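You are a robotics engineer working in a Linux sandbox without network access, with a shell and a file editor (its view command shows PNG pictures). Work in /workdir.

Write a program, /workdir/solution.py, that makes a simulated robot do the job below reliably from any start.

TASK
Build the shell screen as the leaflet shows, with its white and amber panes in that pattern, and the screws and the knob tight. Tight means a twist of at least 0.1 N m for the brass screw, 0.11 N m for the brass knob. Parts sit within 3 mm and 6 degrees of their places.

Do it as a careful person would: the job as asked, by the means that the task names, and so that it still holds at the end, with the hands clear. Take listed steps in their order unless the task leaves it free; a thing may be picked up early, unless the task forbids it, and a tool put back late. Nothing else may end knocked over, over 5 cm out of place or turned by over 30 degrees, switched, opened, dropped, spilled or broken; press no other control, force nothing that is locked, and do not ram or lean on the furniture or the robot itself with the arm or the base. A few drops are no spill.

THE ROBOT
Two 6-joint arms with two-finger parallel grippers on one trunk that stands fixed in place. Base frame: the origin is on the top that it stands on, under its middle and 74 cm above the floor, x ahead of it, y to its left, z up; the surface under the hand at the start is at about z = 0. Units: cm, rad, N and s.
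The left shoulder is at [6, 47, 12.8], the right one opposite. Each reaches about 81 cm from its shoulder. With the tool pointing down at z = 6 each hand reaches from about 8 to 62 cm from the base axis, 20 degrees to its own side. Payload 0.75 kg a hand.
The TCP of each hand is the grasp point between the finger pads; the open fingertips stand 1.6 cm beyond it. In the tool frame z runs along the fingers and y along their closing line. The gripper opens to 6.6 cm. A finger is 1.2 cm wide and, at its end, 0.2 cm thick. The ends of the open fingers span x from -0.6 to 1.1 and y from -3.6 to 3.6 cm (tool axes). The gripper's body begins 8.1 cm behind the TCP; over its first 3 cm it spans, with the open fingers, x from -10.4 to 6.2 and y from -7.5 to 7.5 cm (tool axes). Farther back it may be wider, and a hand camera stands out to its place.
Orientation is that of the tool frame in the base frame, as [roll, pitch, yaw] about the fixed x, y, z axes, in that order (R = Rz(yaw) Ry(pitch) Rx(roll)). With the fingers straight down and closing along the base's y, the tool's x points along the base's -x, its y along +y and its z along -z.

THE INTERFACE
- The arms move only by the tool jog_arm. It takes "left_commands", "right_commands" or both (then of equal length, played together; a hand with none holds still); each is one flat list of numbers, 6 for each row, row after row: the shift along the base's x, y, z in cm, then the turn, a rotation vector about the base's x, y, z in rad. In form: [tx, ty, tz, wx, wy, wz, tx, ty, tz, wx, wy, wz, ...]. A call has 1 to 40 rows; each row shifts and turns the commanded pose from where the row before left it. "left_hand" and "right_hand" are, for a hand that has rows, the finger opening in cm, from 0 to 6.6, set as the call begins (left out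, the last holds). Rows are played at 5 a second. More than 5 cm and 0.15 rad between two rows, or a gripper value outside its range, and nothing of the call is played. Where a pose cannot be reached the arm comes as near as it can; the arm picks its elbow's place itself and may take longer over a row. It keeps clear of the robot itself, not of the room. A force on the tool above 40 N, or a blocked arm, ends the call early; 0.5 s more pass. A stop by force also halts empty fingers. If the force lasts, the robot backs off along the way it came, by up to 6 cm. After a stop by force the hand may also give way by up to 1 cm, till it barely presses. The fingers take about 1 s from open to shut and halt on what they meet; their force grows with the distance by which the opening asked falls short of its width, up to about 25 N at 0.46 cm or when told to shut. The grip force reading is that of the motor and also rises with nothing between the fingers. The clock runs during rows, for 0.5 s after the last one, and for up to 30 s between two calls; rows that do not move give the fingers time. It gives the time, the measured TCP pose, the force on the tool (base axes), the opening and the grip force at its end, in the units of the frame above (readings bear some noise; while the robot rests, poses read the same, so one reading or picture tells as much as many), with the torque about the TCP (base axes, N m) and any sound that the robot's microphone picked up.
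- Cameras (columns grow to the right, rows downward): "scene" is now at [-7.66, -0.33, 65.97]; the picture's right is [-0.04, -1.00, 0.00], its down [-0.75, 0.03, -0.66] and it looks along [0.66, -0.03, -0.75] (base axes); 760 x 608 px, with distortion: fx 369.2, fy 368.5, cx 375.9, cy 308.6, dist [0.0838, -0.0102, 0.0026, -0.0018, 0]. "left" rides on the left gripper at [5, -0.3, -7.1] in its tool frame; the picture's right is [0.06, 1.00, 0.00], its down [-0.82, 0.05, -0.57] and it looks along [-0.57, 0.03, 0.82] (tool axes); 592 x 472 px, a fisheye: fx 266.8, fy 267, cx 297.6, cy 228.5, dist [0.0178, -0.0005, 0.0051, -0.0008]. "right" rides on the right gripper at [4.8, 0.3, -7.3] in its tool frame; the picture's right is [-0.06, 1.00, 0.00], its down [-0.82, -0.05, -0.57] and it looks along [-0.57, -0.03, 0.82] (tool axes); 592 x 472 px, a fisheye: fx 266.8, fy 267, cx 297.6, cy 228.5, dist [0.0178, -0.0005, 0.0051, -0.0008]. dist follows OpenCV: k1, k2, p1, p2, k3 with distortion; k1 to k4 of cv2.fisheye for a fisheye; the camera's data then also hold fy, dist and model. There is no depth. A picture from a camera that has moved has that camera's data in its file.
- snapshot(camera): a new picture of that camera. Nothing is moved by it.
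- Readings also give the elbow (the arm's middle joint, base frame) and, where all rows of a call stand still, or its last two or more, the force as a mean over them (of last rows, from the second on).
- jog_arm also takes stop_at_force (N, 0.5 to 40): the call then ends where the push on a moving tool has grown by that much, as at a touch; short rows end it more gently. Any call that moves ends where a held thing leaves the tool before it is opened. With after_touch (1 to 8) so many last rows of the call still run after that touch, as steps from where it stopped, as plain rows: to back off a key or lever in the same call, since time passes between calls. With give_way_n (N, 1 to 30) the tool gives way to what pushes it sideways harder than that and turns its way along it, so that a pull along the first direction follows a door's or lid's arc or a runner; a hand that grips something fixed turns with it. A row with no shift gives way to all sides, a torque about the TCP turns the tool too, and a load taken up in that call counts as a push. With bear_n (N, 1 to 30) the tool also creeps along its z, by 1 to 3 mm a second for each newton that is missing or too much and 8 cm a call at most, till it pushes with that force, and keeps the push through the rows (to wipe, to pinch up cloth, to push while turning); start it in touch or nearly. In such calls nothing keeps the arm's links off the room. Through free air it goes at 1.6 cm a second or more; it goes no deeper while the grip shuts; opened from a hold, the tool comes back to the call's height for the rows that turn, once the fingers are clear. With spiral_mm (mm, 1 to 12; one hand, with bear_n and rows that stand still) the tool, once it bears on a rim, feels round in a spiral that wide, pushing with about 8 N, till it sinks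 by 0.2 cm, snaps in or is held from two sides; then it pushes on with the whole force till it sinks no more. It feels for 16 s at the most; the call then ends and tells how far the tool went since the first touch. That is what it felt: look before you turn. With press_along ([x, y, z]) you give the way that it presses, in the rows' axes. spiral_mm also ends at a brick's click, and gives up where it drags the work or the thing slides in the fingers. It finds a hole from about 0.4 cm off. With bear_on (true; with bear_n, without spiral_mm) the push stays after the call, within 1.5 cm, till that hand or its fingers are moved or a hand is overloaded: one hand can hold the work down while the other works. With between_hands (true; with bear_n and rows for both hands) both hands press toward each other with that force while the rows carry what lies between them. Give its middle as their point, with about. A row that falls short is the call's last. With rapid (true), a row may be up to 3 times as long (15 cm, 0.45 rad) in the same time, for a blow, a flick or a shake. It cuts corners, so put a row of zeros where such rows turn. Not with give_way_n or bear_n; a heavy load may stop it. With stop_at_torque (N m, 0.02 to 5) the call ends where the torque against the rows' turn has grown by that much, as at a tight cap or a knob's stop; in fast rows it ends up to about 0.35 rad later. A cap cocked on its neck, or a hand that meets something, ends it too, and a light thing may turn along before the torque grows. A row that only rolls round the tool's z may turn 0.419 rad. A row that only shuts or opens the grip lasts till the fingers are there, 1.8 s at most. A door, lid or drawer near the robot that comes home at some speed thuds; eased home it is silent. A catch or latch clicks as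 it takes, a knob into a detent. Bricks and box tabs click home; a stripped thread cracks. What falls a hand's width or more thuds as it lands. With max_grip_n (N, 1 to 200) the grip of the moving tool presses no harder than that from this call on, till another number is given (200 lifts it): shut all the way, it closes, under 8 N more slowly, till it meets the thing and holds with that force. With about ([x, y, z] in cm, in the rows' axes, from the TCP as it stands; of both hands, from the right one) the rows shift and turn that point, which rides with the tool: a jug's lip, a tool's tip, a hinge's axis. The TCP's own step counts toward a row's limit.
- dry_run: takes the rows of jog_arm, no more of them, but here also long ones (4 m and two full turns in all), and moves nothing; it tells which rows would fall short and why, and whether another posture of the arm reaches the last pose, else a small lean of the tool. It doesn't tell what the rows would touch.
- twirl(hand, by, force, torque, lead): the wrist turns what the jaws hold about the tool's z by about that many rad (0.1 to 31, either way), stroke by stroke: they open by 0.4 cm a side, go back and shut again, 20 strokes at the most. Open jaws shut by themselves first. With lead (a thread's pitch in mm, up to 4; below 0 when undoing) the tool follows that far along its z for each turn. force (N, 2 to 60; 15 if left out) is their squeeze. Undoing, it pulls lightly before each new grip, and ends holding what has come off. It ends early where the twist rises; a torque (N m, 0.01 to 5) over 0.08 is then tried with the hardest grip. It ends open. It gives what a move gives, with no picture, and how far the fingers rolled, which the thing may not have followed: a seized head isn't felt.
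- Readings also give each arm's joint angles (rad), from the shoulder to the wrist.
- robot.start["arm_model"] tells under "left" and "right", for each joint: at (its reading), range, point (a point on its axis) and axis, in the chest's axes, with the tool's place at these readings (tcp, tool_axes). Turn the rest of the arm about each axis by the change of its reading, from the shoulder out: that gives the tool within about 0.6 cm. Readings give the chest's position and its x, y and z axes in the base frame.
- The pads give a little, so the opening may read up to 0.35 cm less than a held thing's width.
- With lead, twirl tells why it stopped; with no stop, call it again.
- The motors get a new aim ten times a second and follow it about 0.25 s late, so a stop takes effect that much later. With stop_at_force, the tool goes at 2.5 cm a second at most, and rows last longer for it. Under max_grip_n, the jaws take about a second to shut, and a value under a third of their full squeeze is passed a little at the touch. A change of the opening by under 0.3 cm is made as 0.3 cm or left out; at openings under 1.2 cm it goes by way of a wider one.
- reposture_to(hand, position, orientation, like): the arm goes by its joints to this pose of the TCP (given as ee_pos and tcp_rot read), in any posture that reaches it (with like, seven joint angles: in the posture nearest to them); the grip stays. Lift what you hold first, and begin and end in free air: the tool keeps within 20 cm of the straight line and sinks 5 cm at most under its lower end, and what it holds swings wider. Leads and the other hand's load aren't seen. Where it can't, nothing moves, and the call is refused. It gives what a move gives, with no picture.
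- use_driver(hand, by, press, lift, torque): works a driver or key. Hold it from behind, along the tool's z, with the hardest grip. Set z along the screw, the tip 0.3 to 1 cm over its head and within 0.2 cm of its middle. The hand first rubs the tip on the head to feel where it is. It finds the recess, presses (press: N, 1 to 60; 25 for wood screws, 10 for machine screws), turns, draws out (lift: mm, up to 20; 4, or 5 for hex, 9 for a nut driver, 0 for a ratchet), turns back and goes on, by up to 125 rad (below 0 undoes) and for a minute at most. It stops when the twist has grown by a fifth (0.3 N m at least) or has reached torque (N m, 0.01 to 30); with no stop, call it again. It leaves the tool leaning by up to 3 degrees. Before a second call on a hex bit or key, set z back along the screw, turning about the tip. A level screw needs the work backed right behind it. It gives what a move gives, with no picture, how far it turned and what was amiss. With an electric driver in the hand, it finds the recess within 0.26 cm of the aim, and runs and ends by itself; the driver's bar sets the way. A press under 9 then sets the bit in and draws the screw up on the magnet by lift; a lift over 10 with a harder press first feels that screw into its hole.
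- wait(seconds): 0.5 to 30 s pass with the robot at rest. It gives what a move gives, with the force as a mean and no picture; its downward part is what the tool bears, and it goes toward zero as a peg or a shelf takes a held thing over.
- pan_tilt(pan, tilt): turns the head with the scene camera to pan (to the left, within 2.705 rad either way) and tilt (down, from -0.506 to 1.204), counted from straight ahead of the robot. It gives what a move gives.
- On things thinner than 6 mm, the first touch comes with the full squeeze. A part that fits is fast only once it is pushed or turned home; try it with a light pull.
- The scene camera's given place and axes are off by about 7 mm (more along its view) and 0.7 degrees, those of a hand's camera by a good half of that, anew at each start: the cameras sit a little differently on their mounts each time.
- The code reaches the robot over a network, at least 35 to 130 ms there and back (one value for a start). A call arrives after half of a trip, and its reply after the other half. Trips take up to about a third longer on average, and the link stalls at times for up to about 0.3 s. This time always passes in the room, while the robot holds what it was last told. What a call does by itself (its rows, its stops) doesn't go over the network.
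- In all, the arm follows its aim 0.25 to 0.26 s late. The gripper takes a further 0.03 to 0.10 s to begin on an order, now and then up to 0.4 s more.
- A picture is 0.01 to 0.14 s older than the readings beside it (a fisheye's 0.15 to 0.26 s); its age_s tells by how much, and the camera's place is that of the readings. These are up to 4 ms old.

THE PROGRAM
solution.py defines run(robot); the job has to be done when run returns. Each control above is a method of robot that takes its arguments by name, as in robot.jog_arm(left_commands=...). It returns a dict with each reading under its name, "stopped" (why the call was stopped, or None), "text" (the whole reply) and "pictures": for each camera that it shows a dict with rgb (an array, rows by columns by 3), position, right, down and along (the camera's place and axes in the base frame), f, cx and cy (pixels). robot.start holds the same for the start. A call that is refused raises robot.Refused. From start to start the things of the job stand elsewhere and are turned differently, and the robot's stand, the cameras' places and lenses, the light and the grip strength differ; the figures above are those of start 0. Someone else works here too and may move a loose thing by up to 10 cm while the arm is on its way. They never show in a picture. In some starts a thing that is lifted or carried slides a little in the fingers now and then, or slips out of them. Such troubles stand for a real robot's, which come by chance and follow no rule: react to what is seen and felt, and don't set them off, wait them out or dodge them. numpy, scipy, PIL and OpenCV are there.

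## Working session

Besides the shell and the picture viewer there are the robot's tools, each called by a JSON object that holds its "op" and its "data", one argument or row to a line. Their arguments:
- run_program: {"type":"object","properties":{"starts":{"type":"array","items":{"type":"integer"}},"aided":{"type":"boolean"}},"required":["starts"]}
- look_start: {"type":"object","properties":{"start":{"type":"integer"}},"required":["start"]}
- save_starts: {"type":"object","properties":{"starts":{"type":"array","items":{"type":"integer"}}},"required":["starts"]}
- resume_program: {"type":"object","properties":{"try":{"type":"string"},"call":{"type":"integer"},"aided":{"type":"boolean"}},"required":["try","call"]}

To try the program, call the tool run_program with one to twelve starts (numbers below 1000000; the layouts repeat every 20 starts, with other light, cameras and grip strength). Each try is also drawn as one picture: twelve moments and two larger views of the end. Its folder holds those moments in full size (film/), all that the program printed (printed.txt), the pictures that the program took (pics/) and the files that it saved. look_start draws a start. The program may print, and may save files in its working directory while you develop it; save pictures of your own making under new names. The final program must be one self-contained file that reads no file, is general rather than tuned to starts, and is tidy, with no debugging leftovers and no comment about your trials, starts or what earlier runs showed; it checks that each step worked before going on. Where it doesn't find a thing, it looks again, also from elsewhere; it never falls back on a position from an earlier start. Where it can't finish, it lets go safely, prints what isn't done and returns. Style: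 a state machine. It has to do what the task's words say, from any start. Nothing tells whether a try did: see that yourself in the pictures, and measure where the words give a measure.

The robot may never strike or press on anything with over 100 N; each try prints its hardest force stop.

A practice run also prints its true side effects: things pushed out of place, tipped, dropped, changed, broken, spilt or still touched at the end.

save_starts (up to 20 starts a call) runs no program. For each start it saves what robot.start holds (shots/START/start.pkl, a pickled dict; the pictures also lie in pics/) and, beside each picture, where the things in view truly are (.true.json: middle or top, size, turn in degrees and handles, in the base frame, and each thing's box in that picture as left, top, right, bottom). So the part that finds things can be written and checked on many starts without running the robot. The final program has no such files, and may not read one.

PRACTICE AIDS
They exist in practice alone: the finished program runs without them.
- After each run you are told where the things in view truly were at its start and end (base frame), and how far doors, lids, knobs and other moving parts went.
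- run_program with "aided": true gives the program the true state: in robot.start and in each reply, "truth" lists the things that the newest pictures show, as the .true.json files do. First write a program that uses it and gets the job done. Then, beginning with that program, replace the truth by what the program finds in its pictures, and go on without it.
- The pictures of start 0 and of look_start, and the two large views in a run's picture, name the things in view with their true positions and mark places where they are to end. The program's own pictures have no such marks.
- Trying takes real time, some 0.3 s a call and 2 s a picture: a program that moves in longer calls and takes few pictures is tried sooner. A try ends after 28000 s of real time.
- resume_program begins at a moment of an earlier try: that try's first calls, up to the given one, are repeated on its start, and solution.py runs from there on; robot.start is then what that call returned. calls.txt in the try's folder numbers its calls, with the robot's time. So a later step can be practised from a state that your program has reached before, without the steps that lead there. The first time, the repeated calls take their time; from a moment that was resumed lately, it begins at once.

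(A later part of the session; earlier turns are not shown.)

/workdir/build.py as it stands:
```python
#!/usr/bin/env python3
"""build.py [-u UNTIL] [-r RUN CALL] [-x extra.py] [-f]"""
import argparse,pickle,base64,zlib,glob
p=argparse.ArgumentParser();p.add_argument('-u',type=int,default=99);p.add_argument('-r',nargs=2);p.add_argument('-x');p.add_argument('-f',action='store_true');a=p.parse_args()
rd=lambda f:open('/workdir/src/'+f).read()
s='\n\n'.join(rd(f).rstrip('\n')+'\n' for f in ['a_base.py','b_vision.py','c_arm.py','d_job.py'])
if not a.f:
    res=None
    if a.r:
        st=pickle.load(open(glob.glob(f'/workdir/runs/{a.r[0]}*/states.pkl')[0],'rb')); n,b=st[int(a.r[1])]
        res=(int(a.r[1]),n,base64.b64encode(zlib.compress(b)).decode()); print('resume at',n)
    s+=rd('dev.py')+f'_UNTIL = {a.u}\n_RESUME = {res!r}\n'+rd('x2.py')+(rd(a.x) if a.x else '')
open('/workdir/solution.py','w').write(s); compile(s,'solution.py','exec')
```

View /workdir/tmp/a.png

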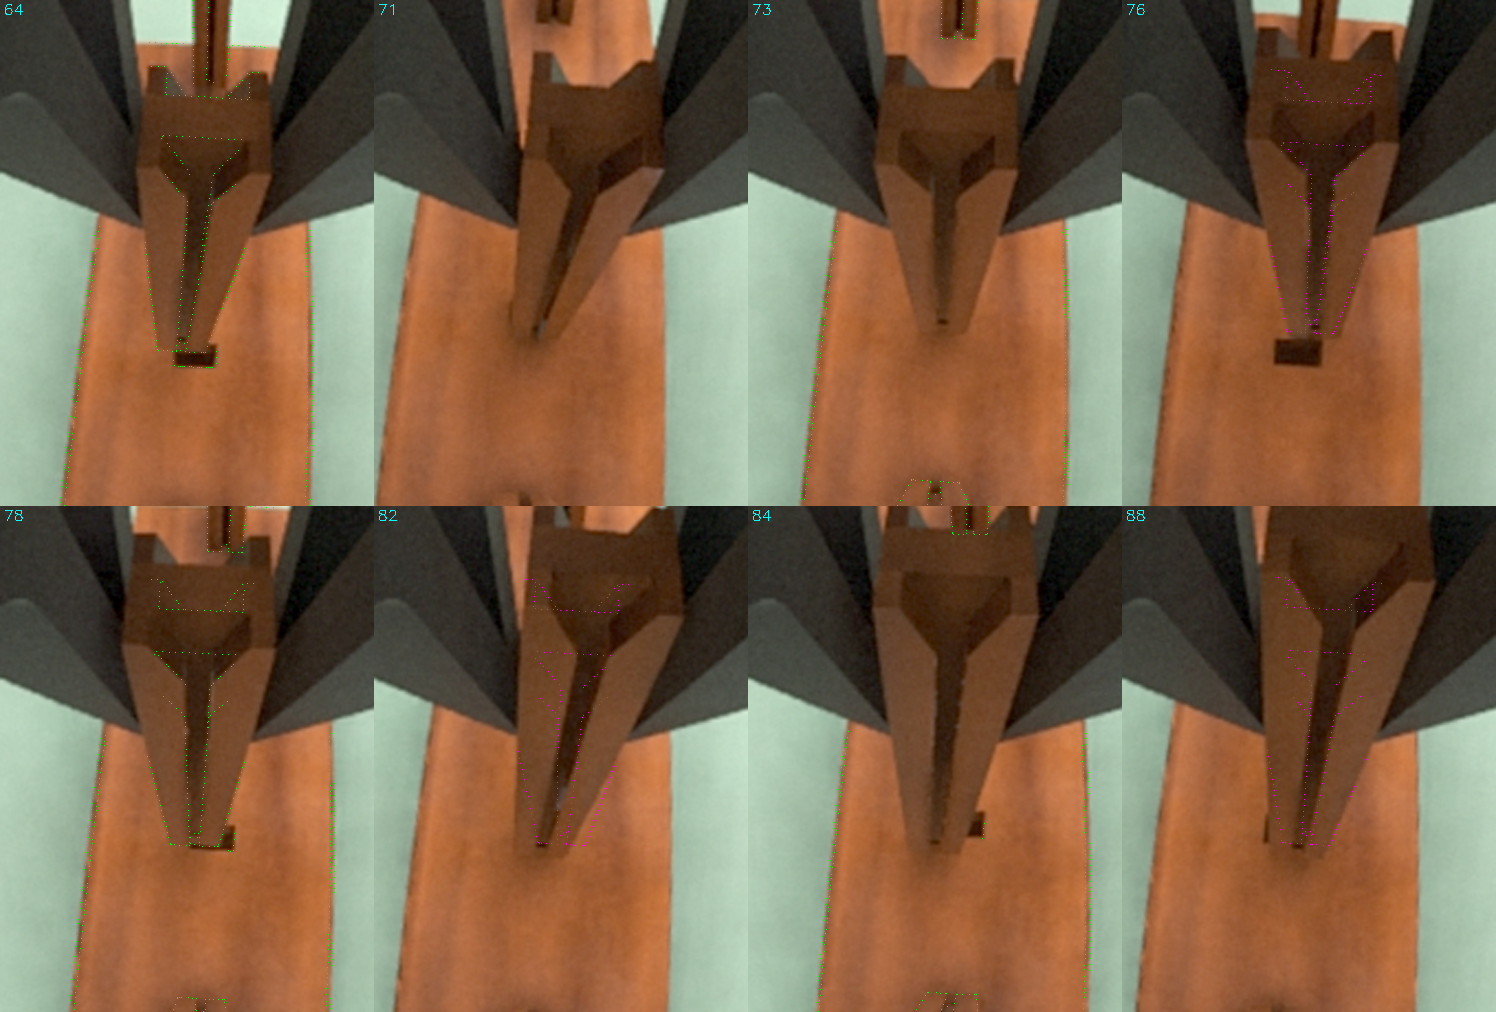

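```bash
cd /workdir && python3 tmp/fv.py 014 77 78 199 200 205 210 -z 1.15 -c 3 -g 1.3 --crop 70,60,520,450
```

```text
(no output)
```

View /workdir/tmp/a.png

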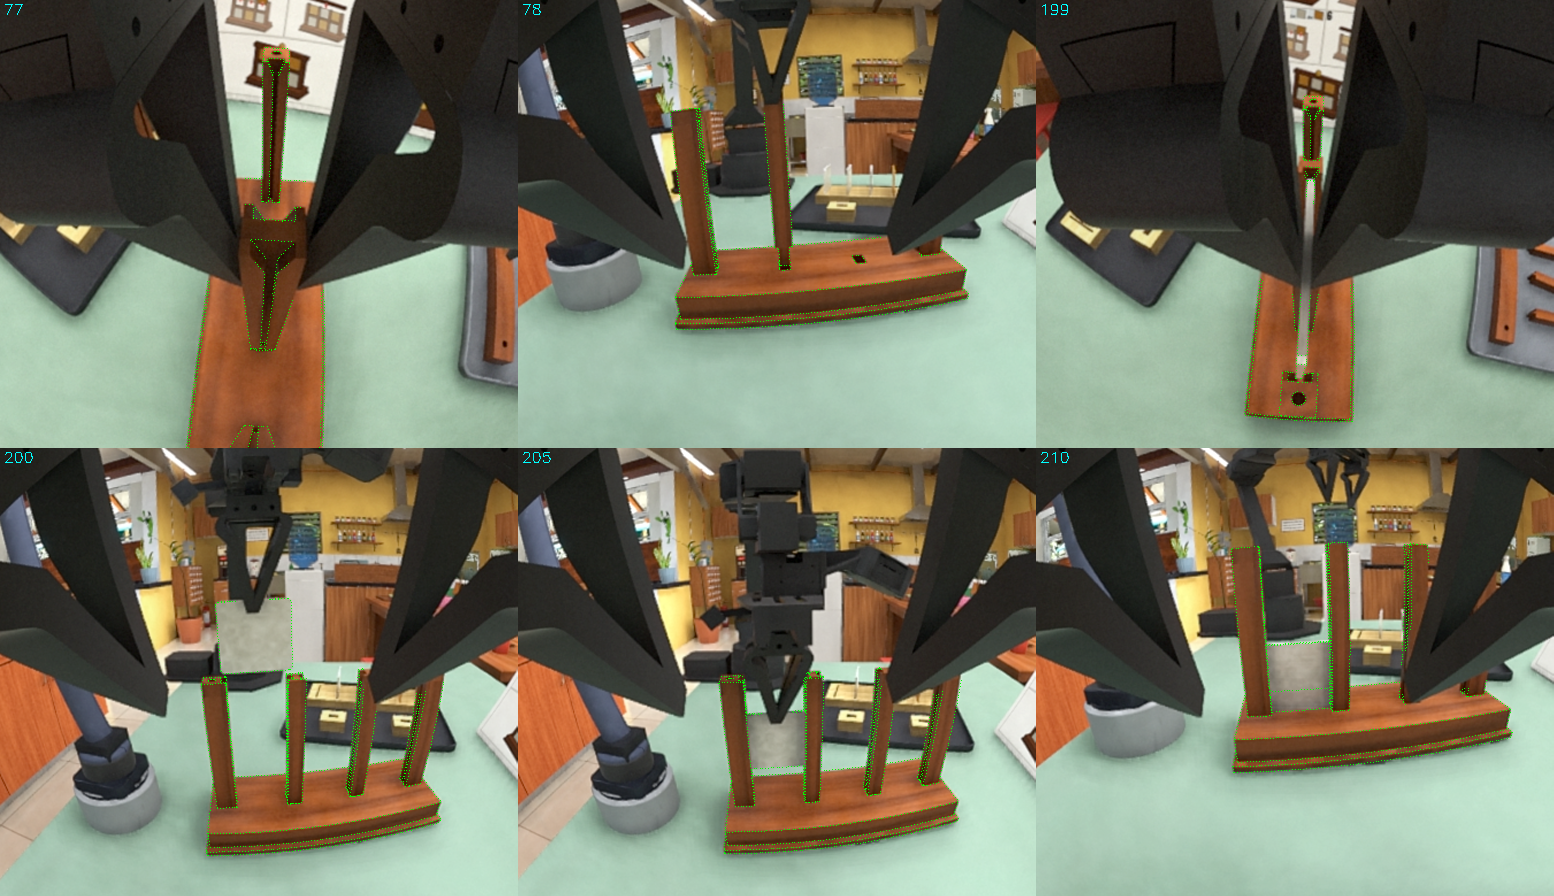

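```bash
cd /workdir && ./build.py -u 6 -r 014 207
```

```text
resume at check
```

{"op": "resume_program", "data": {
  "try": "014_start0",
  "call": 207,
  "aided": true
}}

```text
start 0: the program ran to its end; ended at 547 s after 106 calls; force stops 0; side effects: none; picture: runs/019_start0/film.png
truly, at the start (base frame, cm): screen frame middle [34.3, 2.7, 8.4], turned -4.0 degrees; white pane middle [24.2, 33.4, 3.4], turned -100.0 degrees; amber pane middle [36.1, 31.3, 3.4], turned -100.0 degrees; white pane middle [28.2, 32.7, 3.4], turned -100.0 degrees; amber pane middle [40.0, 30.6, 3.4], turned -100.0 degrees; white pane middle [32.1, 32.0, 3.4], turned -100.0 degrees; amber pane middle [43.9, 29.9, 3.4], turned -100.0 degrees; grooved post middle [26.2, 21.9, 8.3], turned -100.0 degrees; grooved post middle [38.0, 19.8, 8.3], turned -100.0 degrees; cross bar middle [35.1, -28.7, 1.2], turned -94.0 degrees; cross bar middle [30.3, -28.1, 1.2], turned -103.0 degrees; cross bar middle [25.6, -27.4, 1.2], turned -96.0 degrees; top rail middle [34.0, -21.7, 1.9], turned -8.0 degrees; brass screw middle [41.7, -35.8, 1.4], turned -98.0 degrees; brass screw middle [41.3, -39.3, 1.4], turned -98.0 degrees; brass knob middle [42.0, -29.6, 1.8], turned -98.0 degrees
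truly, at the end (base frame, cm): screen frame middle [24.1, -1.9, 8.4], turned -11.0 degrees; white pane middle [17.6, -0.6, 6.0], turned -12.0 degrees; amber pane middle [24.1, -1.9, 6.0], turned -11.0 degrees; white pane middle [30.7, -3.2, 6.0], turned -11.0 degrees; white pane middle [31.8, 32.2, 3.4], turned -100.0 degrees; grooved post middle [20.9, -1.2, 8.9], turned -11.0 degrees; grooved post middle [27.4, -2.6, 8.9], turned -11.0 degrees; cross bar middle [35.1, -28.7, 1.2], turned -94.0 degrees; cross bar middle [17.6, -0.6, 9.8], turned 169.0 degrees; cross bar middle [25.6, -27.4, 1.2], turned -96.0 degrees; top rail middle [34.0, -21.7, 1.9], turned -8.0 degrees; brass screw middle [41.7, -35.8, 1.4], turned -98.0 degrees; brass screw middle [41.3, -39.3, 1.4], turned -98.0 degrees; brass knob middle [42.0, -29.6, 1.8], turned -98.0 degrees; stubby screwdriver middle [28.6, -35.9, 2.1], turned -8.0 degrees; pane rack middle [32.9, 27.4, 1.2], turned -100.0 degrees
0.0]
   #302 fit BAR score 0.00 at (17.58,-0.35,17.15|0.3,0.2,-11.6) moved [0.00 0.00 0.00|-0.0 0.0 -0.0] sd [0.12 0.03 0.10|0.9 1.7 0.6]
   seen right [ 0.04  0.   17.15] [ 0.37  0.25 -0.02]
   #303 fit 24 score 0.84 at (24.16,-1.72,-0.02|-0.0,0.0,-11.5) moved [-0.00 -0.01 -0.02|-0.0 0.1 0.1] sd [0.01 0.02 0.02|0.1 0.1 0.1]
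   #303 fit BAR score 0.83 at (17.57,-0.36,17.15|0.4,0.8,-11.6) moved [-0.02 0.00 0.01|0.1 0.6 0.0] sd [0.04 0.03 0.03|0.8 0.8 0.6]
   seen left [ 0.01  0.01 17.16] [ 0.44  0.84 -0.01]
   lined up 0 [ 0.01  0.01 17.16]
   dipped [ 0.04  0.07 16.45] [3.1, 6.4, 3.0]
   #305 fit 24 score 0.83 at (24.18,-1.69,-0.01|0.0,-0.1,-11.6) moved [0.00 0.05 -0.01|0.1 -0.0 -0.0] sd [0.01 0.01 0.01|0.0 0.0 0.0]
   #305 fit BAR score 0.00 at (17.62,-0.34,16.43|-0.5,0.7,-11.6) moved [0.00 0.00 0.00|0.0 0.0 -0.0] sd [0.12 0.03 0.10|0.9 1.7 0.6]
   seen right [ 0.07  0.03 16.44] [-0.48  0.8  -0.01]
   #306 fit 24 score 0.86 at (24.16,-1.74,-0.01|-0.0,-0.0,-11.6) moved [0.00 -0.01 -0.01|-0.0 0.0 0.0] sd [0.01 0.02 0.02|0.1 0.1 0.1]
   #306 fit BAR score 0.79 at (17.61,-0.34,16.42|-0.5,0.7,-11.7) moved [-0.02 0.00 -0.01|0.0 -0.0 -0.0] sd [0.04 0.03 0.03|0.8 0.8 0.6]
   seen left [ 0.05  0.03 16.43] [-0.48  0.76 -0.02]
   #307 right -> (17.82,-0.40,12.95|-0.3,-0.9,-11.5) err [-0.04 -0.08 -0.07|-0.3 0.1 -0.1] F [0.5, 2.2, -0.1] w 1.09 T
   down [-0.02 -0.1  11.03]
   #308 fit 24 score 0.84 at (24.18,-1.74,-0.00|-0.0,-0.1,-11.6) moved [0.00 -0.01 -0.00|-0.0 -0.0 0.0] sd [0.01 0.02 0.02|0.1 0.1 0.1]
   #308 fit BAR score 0.77 at (17.52,-0.46,10.97|-0.3,-0.3,-11.7) moved [-0.01 0.00 -0.05|0.0 -0.3 -0.0] sd [0.11 0.03 0.04|0.9 1.1 0.6]
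   seen left [-0.03 -0.09 10.98] [-0.3  -0.23 -0.08]
   #310 right -> (17.80,-0.50,21.00|-0.7,-0.9,-11.6) err [-0.15 -0.25 0.16|-0.3 0.1 0.2] F [-2.7, -11.7, -5.7] w 2.69 
== #310 t=541 CHECK step 5 cross bar frame (24.18,-1.74,-0.00|-0.0,-0.1,-11.6)
   #311 right -> (22.00,-31.00,26.00|0.0,-0.0,34.4) err [-0.11 -0.19 -0.16|-0.3 -0.6 -0.3] F [2.4, 3.7, 1.7] w 6.59 
   #312 left -> (20.78,15.30,17.89|0.1,-37.3,-101.7) err [0.09 0.25 0.25|0.0 -0.7 -0.1] F [-1.2, 1.0, -1.5] w 6.59 
   #313 fit 24 score 0.83 at (24.12,-1.76,0.03|-0.1,-0.1,-11.6) moved [-0.05 -0.03 0.03|-0.0 -0.0 -0.0] sd [0.01 0.02 0.02|0.1 0.1 0.1]
   #313 fit BAR score 0.88 at (17.53,-0.38,8.98|0.0,0.2,-11.6) moved [0.01 -0.00 0.08|0.0 0.3 0.0] sd [0.07 0.05 0.03|0.6 0.7 0.6]
CHECK cross bar 0.8821292352583621 [ 0.01 -0.    0.08  0.    0.    0.  ]
calls 313 real 495
```

```bash
cd /workdir; cut -c1-150 runs/019*/printed.txt | grep -v " fit [0-9][0-9] score 0.[789]" | cut -d'|' -f1-3 | head -150
```

```text
== #207 t=344 CHECK step 2 white pane frame (23.86,2.40,0.01|-0.1,-0.0,10.3)
   #208 left -> (22.00,31.00,26.00|0.0,-0.0,-34.4) err [0.04 0.16 1.59|-1.9 0.4 -0.1] F [0.5, 0.5, 0.2] w 6.59 
   #209 right -> (20.09,-14.53,13.03|-0.0,-37.2,100.4) err [0.05 0.38 0.90|1.2 -0.9 -0.1] F [2.0, 4.0, 0.3] w 6.59 
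   #210 fit 1 score 0.79 at (17.29,1.09,2.91|-0.0,0.3,10.2) moved [-0.00 0.00 -0.02|0.0 0.3 -0.0] sd [0.10 0.05 0.04
CHECK white pane 0.7922833706003157 [-0.    0.   -0.02  0.    0.01 -0.  ]
== #210 t=350 PARK step 3 amber pane frame (23.92,2.28,0.02|-0.1,-0.0,10.3)
== #210 t=350 FIND step 3 amber pane frame (23.92,2.28,0.02|-0.1,-0.0,10.3)
   #212 left -> (36.30,31.29,12.79|0.0,-0.1,-99.9) err [0.22 0.13 1.00|0.2 0.9 -0.3] F [1.7, -0.1, -0.8] w 3.19 
   #213 fit 1 score 0.90 at (36.17,31.75,0.40|0.0,-0.1,-100.5) moved [-0.09 -0.21 0.01|0.0 -0.0 -0.6] sd [0.07 0.06 0.08
== #213 t=357 GRASP step 3 amber pane frame (23.92,2.28,0.02|-0.1,-0.0,10.3)
   #214 left -> (36.11,31.41,9.80|0.0,-0.1,-100.5) err [0.15 0.02 0.62|0.1 0.2 0.0] F [4.1, -2.1, 0.0] w 2.31 
   #215 fit 1 score 0.90 at (36.14,31.77,0.40|0.1,-0.1,-100.5) moved [-0.02 -0.03 0.01|0.0 -0.0 0.0] sd [0.08 0.06 0.08
   #216 left -> (36.08,31.42,7.60|0.0,-0.0,-100.5) err [0.17 0.05 0.25|0.1 0.3 -0.1] F [1.0, -1.5, -0.8] w 2.31 
   #217 left -> (36.08,31.42,6.80|0.0,-0.0,-100.5) err [0.10 -0.07 0.29|0.2 0.3 -0.3] F [3.6, -0.6, 1.3] w 2.31 
   #218 left -> (36.08,31.42,6.80|0.0,-0.0,-100.5) err [0.02 -0.02 0.14|-0.1 0.0 0.1] F [2.6, 0.0, -0.9] w 2.31 
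   #220 left -> (36.09,31.40,10.95|-0.0,-0.1,-100.4) err [-0.20 0.08 -0.13|0.2 0.5 0.2] F [0.7, -0.5, -2.3] w 0.13 
   #221 fit 1 score 0.85 at (35.92,32.00,4.31|-0.4,1.2,-100.4) moved [-0.06 0.03 0.01|0.2 1.2 -0.1] sd [0.05 0.07 0.09
== #221 t=370 CARRY step 3 amber pane frame (23.92,2.28,0.02|-0.1,-0.0,10.3)
   #222 right -> (26.76,-13.44,22.83|-0.0,-37.2,100.3) err [-0.09 -0.11 0.31|0.4 -0.4 -0.0] F [0.5, -1.3, -0.7] w 6.59 
   #223 left -> (24.19,2.36,24.96|-0.3,-1.2,10.4) err [-0.22 0.04 -0.16|-0.5 -0.0 -0.1] F [-2.5, 4.0, -6.0] w 0.13 
   #224 fit 1 score 0.89 at (23.87,2.25,18.30|-0.7,-0.9,10.5) moved [0.16 -0.01 -0.01|-0.1 -1.0 0.2] sd [0.05 0.05 0.08
   seen left [ 0.03 -0.15 18.28] [-0.67 -0.92  0.21]
   #225 fit 1 score 0.96 at (23.85,2.23,18.24|-0.8,-1.0,10.5) moved [-0.01 -0.01 -0.06|-0.1 -0.1 0.0] sd [0.02 0.05 0.03
   seen right [ 0.03 -0.17 18.22] [-0.75 -0.99  0.2 ]
== #225 t=380 INSERT step 3 amber pane frame (23.80,2.37,0.01|-0.1,-0.0,10.3)
   #226 left -> (24.04,2.44,23.92|-0.1,-0.2,10.2) err [-0.08 -0.07 -0.26|0.1 -0.0 0.1] F [3.0, -7.7, 3.9] w 0.13 
   lined up 5 [-0.03  0.03 17.46]
   #232 fit 1 score 0.97 at (23.76,2.44,17.55|-0.4,-0.1,10.5) moved [0.03 0.03 0.02|0.2 -0.0 -0.0] sd [0.06 0.03 0.08
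   seen left [-0.03  0.06 17.54] [-0.37 -0.12  0.14]
   #233 fit 1 score 0.98 at (23.78,2.43,17.51|-0.5,-0.3,10.4) moved [0.02 -0.02 -0.04|-0.1 -0.2 -0.0] sd [0.03 0.04 0.02
   seen right [-0.01  0.04 17.5 ] [-0.44 -0.28  0.13]
   lined up 0 [-0.01  0.04 17.5 ]
   dipped [-0.04  0.01 16.31] [0.2, -0.4, 0.4]
   #235 fit 1 score 0.88 at (23.86,2.42,16.38|0.8,-0.8,10.4) moved [0.07 0.01 0.01|0.0 -0.8 -0.1] sd [0.09 0.04 0.09
   seen left [ 0.07  0.02 16.37] [ 0.87 -0.82  0.08]
   #236 fit 1 score 0.94 at (23.80,2.39,16.36|0.7,-0.3,10.4) moved [-0.06 -0.01 -0.02|-0.1 0.5 -0.0] sd [0.03 0.05 0.03
   seen right [ 0.01  0.01 16.34] [ 0.82 -0.28  0.07]
   #237 left -> (24.05,2.43,13.45|-0.2,0.3,10.3) err [0.04 0.12 -0.26|0.3 0.1 -0.2] F [-2.4, 6.4, -4.0] w 0.13 T
   down [0.06 0.15 6.54]
   #238 fit 1 score 0.74 at (23.83,2.53,6.55|0.3,0.2,10.1) moved [-0.01 0.01 -0.01|0.1 0.1 -0.0] sd [0.19 0.08 0.07
   seen right [0.01 0.16 6.53] [ 0.35  0.19 -0.31]
   #240 left -> (24.12,2.54,21.00|-0.0,0.3,10.2) err [-0.11 0.17 -0.18|0.3 0.1 0.1] F [-2.3, 4.0, -3.0] w 1.72 
== #240 t=403 CHECK step 3 amber pane frame (23.85,2.36,0.01|-0.1,-0.0,10.4)
   #241 left -> (22.00,31.00,26.00|0.0,-0.0,-34.4) err [0.04 0.09 0.26|0.1 -0.7 -0.0] F [1.9, -2.7, 5.3] w 6.59 
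   #242 right -> (26.74,-13.36,13.03|-0.0,-37.2,100.5) err [0.14 0.02 0.61|0.4 -0.4 0.0] F [1.6, 2.1, 0.6] w 6.59 
   #243 fit 1 score 0.68 at (23.85,2.30,2.92|-0.1,-0.0,10.2) moved [-0.00 -0.00 -0.01|-0.0 0.0 -0.0] sd [0.10 0.05 0.05
CHECK amber pane 0.6765089963010685 [-0.   -0.   -0.01 -0.    0.   -0.  ]
== #243 t=410 PARK step 4 white pane frame (23.85,2.30,0.01|-0.1,-0.0,10.3)
== #243 t=410 FIND step 4 white pane frame (23.85,2.30,0.01|-0.1,-0.0,10.3)
   #245 left -> (28.16,32.76,12.81|0.4,-0.1,-99.8) err [0.02 -0.06 -0.27|-0.0 -0.6 -0.1] F [3.1, -3.2, 0.0] w 3.19 
   #246 fit 1 score 0.95 at (28.13,32.98,0.41|0.4,-0.1,-100.2) moved [0.13 -0.12 0.01|-0.1 0.0 -0.5] sd [0.08 0.05 0.08
== #246 t=416 GRASP step 4 white pane frame (23.85,2.30,0.01|-0.1,-0.0,10.3)
   #247 left -> (28.03,32.65,9.81|0.4,-0.1,-100.2) err [0.16 0.04 0.06|-0.0 -0.6 -0.2] F [-0.4, -0.1, -0.9] w 2.31 
   #248 fit 1 score 0.93 at (28.16,33.14,0.43|0.4,-0.3,-100.2) moved [-0.16 -0.00 0.01|-0.0 -0.2 0.1] sd [0.06 0.05 0.07
   #249 left -> (28.09,32.79,7.63|0.0,-0.0,-100.2) err [0.14 -0.08 0.06|-0.1 -0.4 0.5] F [4.3, -1.8, 2.0] w 2.31 
   #250 left -> (28.09,32.79,6.83|0.0,-0.0,-100.2) err [-0.01 0.01 0.04|0.0 -0.1 0.0] F [0.6, -1.2, -1.7] w 2.31 
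   #252 left -> (28.06,32.80,10.87|0.1,-0.0,-100.2) err [-0.11 0.08 -0.04|0.1 0.1 0.1] F [-0.9, 1.2, -2.7] w 0.13 
   #253 fit 1 score 0.94 at (27.95,33.28,4.41|-0.1,-0.1,-99.9) moved [0.07 0.00 -0.01|0.0 -0.3 0.1] sd [0.07 0.04 0.08
== #253 t=428 CARRY step 4 white pane frame (23.85,2.30,0.01|-0.1,-0.0,10.3)
   #254 right -> (33.32,-12.22,22.84|-0.0,-37.2,100.3) err [-0.07 0.01 0.08|0.0 -0.1 0.0] F [-1.6, -2.2, -2.5] w 6.59 
   #255 left -> (30.77,3.58,24.86|-0.1,0.3,10.2) err [-0.09 -0.17 -0.11|-0.7 0.0 0.2] F [-0.9, 2.2, -2.1] w 0.13 
   #256 fit 1 score 0.91 at (30.38,3.28,18.40|-0.8,0.1,10.5) moved [-0.01 0.01 0.04|0.0 0.1 -0.0] sd [0.03 0.04 0.07
   seen left [-0.07 -0.3  18.38] [-0.77  0.17  0.09]
   #257 fit 1 score 0.59 at (30.37,3.23,18.06|-1.0,0.1,10.4) moved [0.01 -0.03 -0.34|-0.2 -0.0 -0.0] sd [0.03 0.05 0.04
   seen right [-0.06 -0.33 18.05] [-0.95  0.15  0.06]
== #257 t=437 INSERT step 4 white pane frame (23.75,2.34,0.01|-0.1,-0.0,10.3)
   #258 left -> (30.67,3.64,24.06|0.0,0.2,10.3) err [-0.04 0.05 -0.06|-0.5 -0.0 0.1] F [5.6, -8.4, 3.6] w 0.13 
   lined up 0 [-0.04 -0.   17.24]
   #259 fit 1 score 0.94 at (30.31,3.58,17.31|-0.4,0.3,10.4) moved [-0.00 0.02 0.04|0.2 0.3 -0.1] sd [0.05 0.04 0.09
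   seen left [-0.07  0.02 17.3 ] [-0.34  0.35  0.1 ]
   #260 fit 1 score 0.85 at (30.31,3.58,17.50|-0.4,0.1,10.4) moved [0.01 0.00 0.19|0.0 -0.2 0.0] sd [0.03 0.05 0.03
   seen right [-0.05  0.02 17.48] [-0.32  0.16  0.12]
   lined up 0 [-0.05  0.02 17.48]
   dipped [-0.04  0.07 16.42] [-3.1, 5.2, -3.7]
   #262 fit 1 score 0.94 at (30.32,3.65,16.54|1.1,0.5,10.4) moved [-0.02 0.02 0.04|0.2 0.0 0.0] sd [0.04 0.04 0.08
   seen left [-0.03  0.08 16.53] [1.16 0.52 0.11]
   #263 fit 1 score 0.79 at (30.32,3.64,16.50|1.1,0.6,10.4) moved [0.00 -0.01 -0.04|-0.0 0.1 -0.0] sd [0.03 0.05 0.03
   seen right [-0.03  0.07 16.49] [1.13 0.59 0.1 ]
   #264 left -> (30.64,3.63,13.34|-0.3,-0.0,10.3) err [-0.06 0.01 0.10|-0.4 -0.1 -0.3] F [3.4, -3.3, 1.5] w 0.13 T
   down [-0.06 -0.03  6.9 ]
   #265 fit 1 score 0.73 at (30.36,3.43,6.74|-1.4,-0.4,10.0) moved [0.03 -0.11 -0.18|-1.0 -0.3 0.0] sd [0.18 0.08 0.06
   seen right [-0.02 -0.13  6.72] [-1.37 -0.34 -0.22]
   #267 left -> (30.59,3.61,21.00|-0.7,-0.0,10.4) err [-0.02 0.10 -0.04|-0.1 0.0 -0.1] F [-1.0, 1.7, -2.0] w 1.72 
== #267 t=453 CHECK step 4 white pane frame (23.73,2.35,0.01|-0.1,-0.0,10.3)
   #268 left -> (22.00,31.00,26.00|0.0,-0.0,-34.4) err [-0.17 0.03 0.16|-0.3 -0.5 0.1] F [0.4, -1.1, 0.7] w 6.57 
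   #269 right -> (33.21,-12.17,13.04|-0.0,-37.2,100.3) err [0.18 0.25 0.19|0.3 -0.2 0.1] F [4.7, 4.2, 1.9] w 6.59 
   #270 fit 1 score 0.77 at (30.38,3.52,2.98|-0.1,0.3,10.2) moved [-0.00 0.00 0.06|-0.0 0.3 -0.0] sd [0.10 0.05 0.04
CHECK white pane 0.7660622889837942 [-0.    0.    0.06 -0.    0.01 -0.  ]
   #271 right -> (22.00,-31.00,26.00|0.0,-0.0,34.4) err [-0.24 -0.06 -0.03|0.4 -0.0 -0.5] F [1.5, 4.2, 2.6] w 6.59 
== #271 t=465 PARK step 5 cross bar frame (23.75,2.32,0.01|-0.1,-0.0,10.2)
   #272 left -> (29.54,3.39,20.02|-0.1,-27.5,10.2) err [-0.03 -0.08 -0.20|-0.4 0.5 -0.1] F [3.0, -9.1, 4.0] w 4.98 
   #274 left -> (33.85,4.23,14.52|-0.1,-17.2,10.3) err [0.05 0.05 -0.01|-0.1 0.1 -0.1] F [1.6, -2.8, -1.1] w 4.98 
   #276 left -> (33.79,-4.12,14.50|-0.0,-17.2,-12.5) err [0.55 0.44 0.14|-0.1 -0.3 0.9] F [-6.0, 18.3, -4.6] w 1.6 T
   #278 left -> (30.00,-2.79,20.00|0.0,-27.5,-11.6) err [-0.21 0.13 -0.10|-0.2 0.1 0.2] F [3.5, -9.0, 5.0] w 5.0 
   #280 left -> (22.00,31.00,26.00|0.0,-0.0,-34.4) err [0.08 -0.21 -0.09|-0.2 -0.5 -0.2] F [3.9, -3.6, 4.3] w 6.59 
== #280 t=489 FIND step 5 cross bar frame (24.16,-1.62,0.01|-0.0,-0.0,-11.5)
   #282 right -> (30.48,-27.64,8.50|-0.0,0.0,77.8) err [0.06 0.18 0.29|0.1 -0.4 -0.3] F [0.5, -0.3, 0.5] w 4.2 
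   #283 fit BAR score 0.83 at (30.61,-27.87,0.43|-0.1,-0.1,77.5) moved [0.15 -0.17 0.03|-0.1 -0.1 -0.3] sd [0.04 0.02 0.07
== #283 t=494 GRASP step 5 cross bar frame (24.16,-1.62,0.01|-0.0,-0.0,-11.5)
   #284 right -> (30.68,-27.53,5.53|-0.1,-0.1,77.5) err [0.02 -0.03 0.02|0.1 -0.1 -0.1] F [-3.2, -2.1, -0.6] w 3.11 
   #285 fit BAR score 0.82 at (30.57,-27.87,0.53|-0.2,-0.1,77.3) moved [-0.01 0.03 0.10|-0.1 -0.1 -0.2] sd [0.04 0.02 0.06
   #286 right -> (30.65,-27.53,3.43|-0.0,-0.0,77.3) err [0.12 0.03 -0.26|-0.1 0.1 -0.0] F [-1.5, -2.3, -1.0] w 3.11 
   #287 right -> (30.65,-27.53,2.63|-0.0,-0.0,77.3) err [-0.00 -0.02 -0.11|0.0 0.0 0.0] F [1.3, -0.5, -1.9] w 3.11 
   #289 right -> (30.64,-27.56,6.53|0.0,-0.0,77.3) err [0.03 0.00 -0.19|-0.0 0.2 0.2] F [2.2, 1.0, -1.5] w 1.09 
   #290 fit BAR score 0.72 at (30.59,-27.94,4.44|0.5,-0.0,77.3) moved [0.05 -0.01 0.10|0.2 0.0 -0.1] sd [0.03 0.02 0.06
== #290 t=506 CARRY step 5 cross bar frame (24.16,-1.62,0.01|-0.0,-0.0,-11.5)
   #291 left -> (20.75,15.41,22.80|0.0,-37.3,-101.6) err [0.14 0.15 0.15|0.2 -0.8 0.1] F [0.7, -1.0, 1.4] w 6.59 
   #292 right -> (17.83,-0.30,20.30|-0.2,-0.1,-11.4) err [-0.06 -0.03 0.65|1.3 -0.0 -0.0] F [2.0, 6.6, 3.3] w 1.09 
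   #293 fit BAR score 0.00 at (17.46,-0.25,19.08|1.5,0.4,-11.5) moved [0.00 0.00 0.00|-0.0 -0.0 0.0] sd [0.12 0.03 0.10
   seen right [-0.05  0.02 19.09] [1.49 0.44 0.12]
   #294 fit BAR score 0.76 at (17.52,-0.30,19.13|1.4,0.6,-11.5) moved [0.03 0.00 0.04|-0.0 0.2 0.0] sd [0.04 0.03 0.03
   seen left [-0.02  0.03 19.14] [1.46 0.63 0.1 ]
== #294 t=516 INSERT step 5 cross bar frame (24.16,-1.70,0.00|-0.0,-0.1,-11.6)
   #295 right -> (17.78,-0.36,19.14|-0.2,-0.3,-11.5) err [-0.21 -0.08 -0.17|-0.1 0.2 0.1] F [-1.2, -2.5, -3.4] w 1.09 
   lined up 6 [ 0.04  0.01 17.15]
   #302 fit BAR score 0.00 at (17.58,-0.35,17.15|0.3,0.2,-11.6) moved [0.00 0.00 0.00|-0.0 0.0 -0.0] sd [0.12 0.03 0.10
   seen right [ 0.04  0.   17.15] [ 0.37  0.25 -0.02]
   #303 fit BAR score 0.83 at (17.57,-0.36,17.15|0.4,0.8,-11.6) moved [-0.02 0.00 0.01|0.1 0.6 0.0] sd [0.04 0.03 0.03
   seen left [ 0.01  0.01 17.16] [ 0.44  0.84 -0.01]
   lined up 0 [ 0.01  0.01 17.16]
   dipped [ 0.04  0.07 16.45] [3.1, 6.4, 3.0]
   #305 fit BAR score 0.00 at (17.62,-0.34,16.43|-0.5,0.7,-11.6) moved [0.00 0.00 0.00|0.0 0.0 -0.0] sd [0.12 0.03 0.10
   seen right [ 0.07  0.03 16.44] [-0.48  0.8  -0.01]
   #306 fit BAR score 0.79 at (17.61,-0.34,16.42|-0.5,0.7,-11.7) moved [-0.02 0.00 -0.01|0.0 -0.0 -0.0] sd [0.04 0.03 0.03
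   seen left [ 0.05  0.03 16.43] [-0.48  0.76 -0.02]
   #307 right -> (17.82,-0.40,12.95|-0.3,-0.9,-11.5) err [-0.04 -0.08 -0.07|-0.3 0.1 -0.1] F [0.5, 2.2, -0.1] w 1.09 T
   down [-0.02 -0.1  11.03]
   #308 fit BAR score 0.77 at (17.52,-0.46,10.97|-0.3,-0.3,-11.7) moved [-0.01 0.00 -0.05|0.0 -0.3 -0.0] sd [0.11 0.03 0.04
   seen left [-0.03 -0.09 10.98] [-0.3  -0.23 -0.08]
   #310 right -> (17.80,-0.50,21.00|-0.7,-0.9,-11.6) err [-0.15 -0.25 0.16|-0.3 0.1 0.2] F [-2.7, -11.7, -5.7] w 2.69 
== #310 t=541 CHECK step 5 cross bar frame (24.18,-1.74,-0.00|-0.0,-0.1,-11.6)
   #311 right -> (22.00,-31.00,26.00|0.0,-0.0,34.4) err [-0.11 -0.19 -0.16|-0.3 -0.6 -0.3] F [2.4, 3.7, 1.7] w 6.59 
   #312 left -> (20.78,15.30,17.89|0.1,-37.3,-101.7) err [0.09 0.25 0.25|0.0 -0.7 -0.1] F [-1.2, 1.0, -1.5] w 6.59 
   #313 fit BAR score 0.88 at (17.53,-0.38,8.98|0.0,0.2,-11.6) moved [0.01 -0.00 0.08|0.0 0.3 0.0] sd [0.07 0.05 0.03
CHECK cross bar 0.8821292352583621 [ 0.01 -0.    0.08  0.    0.    0.  ]
calls 313 real 495
```

```bash
cd /workdir && ./build.py -u 12 -r 019 310
```

```text
resume at check
```

{"op": "resume_program", "data": {
  "try": "019_start0",
  "call": 310,
  "aided": true
}}

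```text
start 0: the program ran to its end; ended at 1038 s after 266 calls; force stops 0; side effects: none; picture: runs/020_start0/film.png
truly, at the start (base frame, cm): screen frame middle [34.3, 2.7, 8.4], turned -4.0 degrees; white pane middle [24.2, 33.4, 3.4], turned -100.0 degrees; amber pane middle [36.1, 31.3, 3.4], turned -100.0 degrees; white pane middle [28.2, 32.7, 3.4], turned -100.0 degrees; amber pane middle [40.0, 30.6, 3.4], turned -100.0 degrees; white pane middle [32.1, 32.0, 3.4], turned -100.0 degrees; amber pane middle [43.9, 29.9, 3.4], turned -100.0 degrees; grooved post middle [26.2, 21.9, 8.3], turned -100.0 degrees; grooved post middle [38.0, 19.8, 8.3], turned -100.0 degrees; cross bar middle [35.1, -28.7, 1.2], turned -94.0 degrees; cross bar middle [30.3, -28.1, 1.2], turned -103.0 degrees; cross bar middle [25.6, -27.4, 1.2], turned -96.0 degrees; top rail middle [34.0, -21.7, 1.9], turned -8.0 degrees; brass screw middle [41.7, -35.8, 1.4], turned -98.0 degrees; brass screw middle [41.3, -39.3, 1.4], turned -98.0 degrees; brass knob middle [42.0, -29.6, 1.8], turned -98.0 degrees
truly, at the end (base frame, cm): screen frame middle [24.0, -2.3, 8.4], turned -11.0 degrees; white pane middle [17.5, -1.0, 6.0], turned -11.0 degrees; amber pane middle [24.0, -2.3, 6.0], turned -11.0 degrees; white pane middle [30.6, -3.6, 6.0], turned -11.0 degrees; amber pane middle [17.5, -1.0, 13.6], turned -11.0 degrees; white pane middle [24.0, -2.3, 13.6], turned -11.0 degrees; amber pane middle [30.5, -3.6, 13.6], turned -11.0 degrees; grooved post middle [20.7, -1.7, 8.9], turned -12.0 degrees; grooved post middle [27.3, -3.0, 8.9], turned -11.0 degrees; cross bar middle [30.6, -3.6, 9.8], turned 169.0 degrees; cross bar middle [17.5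, -1.0, 9.8], turned 169.0 degrees; cross bar middle [24.0, -2.3, 9.8], turned 169.0 degrees; top rail middle [24.0, -2.3, 17.6], turned -11.0 degrees; brass screw middle [41.7, -35.8, 1.4], turned -98.0 degrees; brass screw middle [41.3, -39.3, 1.4], turned -98.0 degrees; brass knob middle [42.0, -29.6, 1.8], turned -98.0 degrees
.1 0.1]
   #565 fit RAIL score 0.94 at (24.01,-2.25,17.11|-0.2,0.0,-11.2) moved [0.00 0.00 -0.09|0.2 -0.1 -0.1] sd [0.02 0.01 0.01|0.5 0.1 0.0]
   seen right [ 0.02 -0.06 17.13] [-0.13  0.01 -0.01]
   #566 fit 33 score 0.82 at (23.99,-2.18,-0.02|-0.0,0.1,-11.1) moved [0.00 0.01 -0.01|0.0 0.0 0.1] sd [0.01 0.02 0.02|0.1 0.1 0.1]
   #566 fit RAIL score 0.91 at (24.01,-2.25,17.19|-0.3,0.2,-11.1) moved [-0.00 -0.00 0.08|-0.1 0.1 0.1] sd [0.04 0.03 0.02|0.4 0.1 0.2]
   seen left [ 0.01 -0.07 17.2 ] [-0.23  0.12  0.04]
   lined up 0 [ 0.01 -0.07 17.2 ]
   dipped [ 0.01  0.02 16.18] [-1.8, -3.5, -3.1]
   #568 fit 33 score 0.87 at (24.00,-2.15,-0.01|-0.0,0.0,-11.2) moved [-0.00 0.04 0.00|0.0 0.0 -0.0] sd [0.13 0.01 0.04|0.1 0.2 0.1]
   #568 fit RAIL score 0.94 at (24.04,-2.16,16.06|-1.1,-0.1,-11.2) moved [-0.00 0.01 -0.07|0.2 -0.4 -0.1] sd [0.02 0.01 0.01|0.5 0.1 0.0]
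   seen right [ 0.04  0.01 16.08] [-1.05 -0.16  0.03]
   #569 fit 33 score 0.83 at (24.00,-2.16,-0.01|-0.0,0.0,-11.2) moved [-0.00 0.00 -0.00|-0.0 0.0 0.0] sd [0.01 0.02 0.02|0.1 0.1 0.1]
   #569 fit RAIL score 0.84 at (24.04,-2.16,16.16|-1.0,0.0,-11.0) moved [-0.00 -0.00 0.09|0.1 0.2 0.1] sd [0.04 0.03 0.02|0.4 0.1 0.2]
   seen left [ 0.03  0.01 16.17] [-0.95 -0.    0.15]
   #570 right -> (24.32,-2.21,17.63|-0.4,0.3,-11.2) err [0.00 -0.01 0.40|0.6 -0.3 0.1] F [3.8, 6.0, 6.3] w 2.46 T
   down [ 0.01  0.02 16.2 ]
   #571 fit 33 score 0.83 at (24.00,-2.17,-0.01|-0.0,0.0,-11.2) moved [-0.00 -0.00 0.00|-0.0 0.0 0.0] sd [0.01 0.02 0.02|0.1 0.1 0.1]
   #571 fit RAIL score 0.86 at (24.02,-2.14,16.15|0.4,0.1,-11.1) moved [-0.00 -0.00 -0.04|-0.2 0.3 -0.0] sd [0.12 0.03 0.02|0.5 0.2 0.6]
   seen left [ 0.    0.02 16.16] [0.48 0.12 0.07]
   #573 right -> (24.24,-2.20,21.00|0.3,0.4,-11.1) err [-0.11 -0.25 -0.10|-0.3 0.2 0.1] F [-3.7, -8.6, -5.8] w 3.97 
== #573 t=1031 CHECK step 11 top rail frame (24.00,-2.17,-0.01|-0.0,0.0,-11.2)
   #574 right -> (22.00,-31.00,26.00|0.0,-0.0,34.4) err [0.11 0.03 0.16|-0.1 -0.4 -0.1] F [2.3, 3.0, 2.3] w 6.55 
   #575 left -> (27.11,13.54,25.38|-0.0,-37.3,-101.1) err [0.04 0.18 -0.10|0.2 -0.1 -0.1] F [-0.6, 0.3, -3.2] w 6.57 
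   #576 fit 33 score 0.80 at (24.03,-2.15,-0.05|0.0,0.0,-11.1) moved [0.02 0.02 -0.03|0.1 -0.0 0.0] sd [0.02 0.02 0.03|0.1 0.1 0.1]
   #576 fit RAIL score 0.89 at (24.01,-2.17,16.13|-0.2,0.2,-11.2) moved [-0.01 0.01 -0.26|-0.2 0.2 -0.0] sd [0.06 0.05 0.03|0.4 0.3 0.6]
CHECK top rail 0.8911046398575175 [-0.01  0.01 -0.26 -0.    0.   -0.  ]
calls 576 real 705
```

```bash
cd /workdir; cut -c1-130 runs/020*/printed.txt | grep -v " fit [A-Z0-9]* score 0.[6789]" | grep -v " -> " | grep -v "seen" | grep -v "BAR score 0.00" | head -150
```

```text
== #310 t=541 CHECK step 5 cross bar frame (24.18,-1.74,-0.00|-0.0,-0.1,-11.6)
CHECK cross bar 0.8621992413814252 [-0.01 -0.    0.07  0.    0.01  0.  ]
== #313 t=547 PARK step 6 cross bar frame (24.13,-1.72,-0.00|-0.0,-0.1,-11.6)
== #313 t=547 FIND step 6 cross bar frame (24.13,-1.72,-0.00|-0.0,-0.1,-11.6)
== #316 t=553 GRASP step 6 cross bar frame (24.13,-1.72,-0.00|-0.0,-0.1,-11.6)
== #324 t=566 CARRY step 6 cross bar frame (24.13,-1.72,-0.00|-0.0,-0.1,-11.6)
== #328 t=575 INSERT step 6 cross bar frame (24.13,-1.69,-0.00|-0.0,-0.1,-11.6)
   lined up 7 [ 0.01 -0.1  17.38]
   lined up 0 [ 0.03 -0.1  17.36]
   dipped [ 0.07 -0.03 16.19] [-1.3, -3.2, -3.1]
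   down [-0.01 -0.13 10.9 ]
== #345 t=601 CHECK step 6 cross bar frame (24.12,-1.67,-0.00|-0.0,-0.1,-11.6)
CHECK cross bar 0.7262631796328959 [-0.01  0.    0.03 -0.    0.01  0.  ]
== #348 t=608 PARK step 7 cross bar frame (24.12,-1.68,-0.00|-0.0,-0.1,-11.6)
== #348 t=608 FIND step 7 cross bar frame (24.12,-1.68,-0.00|-0.0,-0.1,-11.6)
== #351 t=614 GRASP step 7 cross bar frame (24.12,-1.68,-0.00|-0.0,-0.1,-11.6)
== #362 t=631 CARRY step 7 cross bar frame (24.12,-1.68,-0.00|-0.0,-0.1,-11.6)
== #366 t=640 INSERT step 7 cross bar frame (24.08,-1.63,-0.00|-0.0,-0.1,-11.6)
   lined up 1 [ 0.02 -0.07 17.17]
   lined up 0 [ 0.   -0.08 17.18]
   dipped [ 0.02  0.04 16.34] [5.1, 10.8, 3.7]
   down [-0.02 -0.03 11.13]
== #377 t=657 CHECK step 7 cross bar frame (24.10,-1.62,-0.00|-0.0,-0.1,-11.5)
CHECK cross bar 0.8567426703099548 [-0.02  0.    0.06 -0.    0.    0.  ]
== #381 t=668 PARK step 8 amber pane frame (24.09,-1.65,-0.00|-0.1,-0.1,-11.6)
== #400 t=716 FIND step 8 amber pane frame (23.46,2.32,-0.00|-0.0,0.0,12.0)
== #403 t=721 GRASP step 8 amber pane frame (23.46,2.32,-0.00|-0.0,0.0,12.0)
== #410 t=732 CARRY step 8 amber pane frame (23.46,2.32,-0.00|-0.0,0.0,12.0)
== #414 t=744 INSERT step 8 amber pane frame (23.48,2.34,-0.01|-0.0,0.0,12.2)
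   lined up 7 [-0.03 -0.   17.37]
   lined up 2 [-0.04  0.04 17.38]
   dipped [-0.04  0.02 16.2 ] [0.1, 1.1, -2.7]
   down [ 0.06 -0.02 10.52]
== #433 t=773 CHECK step 8 amber pane frame (23.52,2.35,-0.00|-0.0,0.1,12.2)
CHECK amber pane 0.8540941148879022 [-0.  -0.   0.1 -0.   0.  -0. ]
== #436 t=779 PARK step 9 white pane frame (23.52,2.32,-0.00|-0.0,0.1,12.2)
== #436 t=779 FIND step 9 white pane frame (23.52,2.32,-0.00|-0.0,0.1,12.2)
== #439 t=785 GRASP step 9 white pane frame (23.52,2.32,-0.00|-0.0,0.1,12.2)
== #447 t=798 CARRY step 9 white pane frame (23.52,2.32,-0.00|-0.0,0.1,12.2)
== #451 t=807 INSERT step 9 white pane frame (23.54,2.34,0.00|-0.1,0.0,12.2)
   lined up 6 [-0.07  0.11 17.47]
   #459 fit 1 score 1.00 at (23.49,2.46,17.57|-0.4,0.1,12.3) moved [0.01 0.02 0.06|0.1 0.0 -0.1] sd [0.04 0.03 0.07|0.3 0.4 0.1]
   lined up 0 [-0.04  0.09 17.47]
   dipped [ 0.01  0.05 16.45] [-2.4, 4.2, -2.3]
   down [ 0.08 -0.04 10.52]
== #467 t=832 CHECK step 9 white pane frame (23.53,2.34,0.00|-0.1,0.0,12.2)
CHECK white pane 0.796467283380375 [ 0.  -0.   0.1 -0.   0.  -0. ]
== #470 t=838 PARK step 10 amber pane frame (23.56,2.31,0.00|-0.1,0.0,12.3)
== #470 t=838 FIND step 10 amber pane frame (23.56,2.31,0.00|-0.1,0.0,12.3)
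== #473 t=845 GRASP step 10 amber pane frame (23.56,2.31,0.00|-0.1,0.0,12.3)
== #480 t=856 CARRY step 10 amber pane frame (23.56,2.31,0.00|-0.1,0.0,12.3)
== #484 t=865 INSERT step 10 amber pane frame (23.61,2.30,0.00|-0.1,0.1,12.3)
   lined up 7 [ 0.05  0.12 17.29]
   lined up 0 [ 0.04  0.07 17.32]
   dipped [-0.01 -0.06 16.6 ] [3.9, -9.7, 9.5]
   lined up 4 [ 0.03  0.05 17.45]
   lined up 2 [-0.06  0.06 17.13]
   dipped [-0.09 -0.04 15.73] [8.9, -16.0, 7.1]
   down [-0.12 -0.05 10.56]
== #515 t=910 CHECK step 10 amber pane frame (23.52,2.32,0.00|-0.1,0.1,12.0)
CHECK amber pane 0.8143990400590394 [0.   0.   0.07 0.   0.   0.  ]
== #519 t=922 PARK step 11 top rail frame (23.49,2.33,0.00|-0.1,0.1,11.9)
== #548 t=991 FIND step 11 top rail frame (23.98,-2.12,-0.01|-0.0,0.0,-11.2)
== #551 t=996 GRASP step 11 top rail frame (23.98,-2.12,-0.01|-0.0,0.0,-11.2)
== #558 t=1008 CARRY step 11 top rail frame (23.98,-2.12,-0.01|-0.0,0.0,-11.2)
== #562 t=1017 INSERT step 11 top rail frame (23.99,-2.17,-0.01|-0.0,0.0,-11.1)
   lined up 1 [ 0.03 -0.08 17.23]
   lined up 0 [ 0.01 -0.07 17.2 ]
   dipped [ 0.01  0.02 16.18] [-1.8, -3.5, -3.1]
   down [ 0.01  0.02 16.2 ]
== #573 t=1031 CHECK step 11 top rail frame (24.00,-2.17,-0.01|-0.0,0.0,-11.2)
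CHECK top rail 0.8911046398575175 [-0.01  0.01 -0.26 -0.    0.   -0.  ]
calls 576 real 705
```

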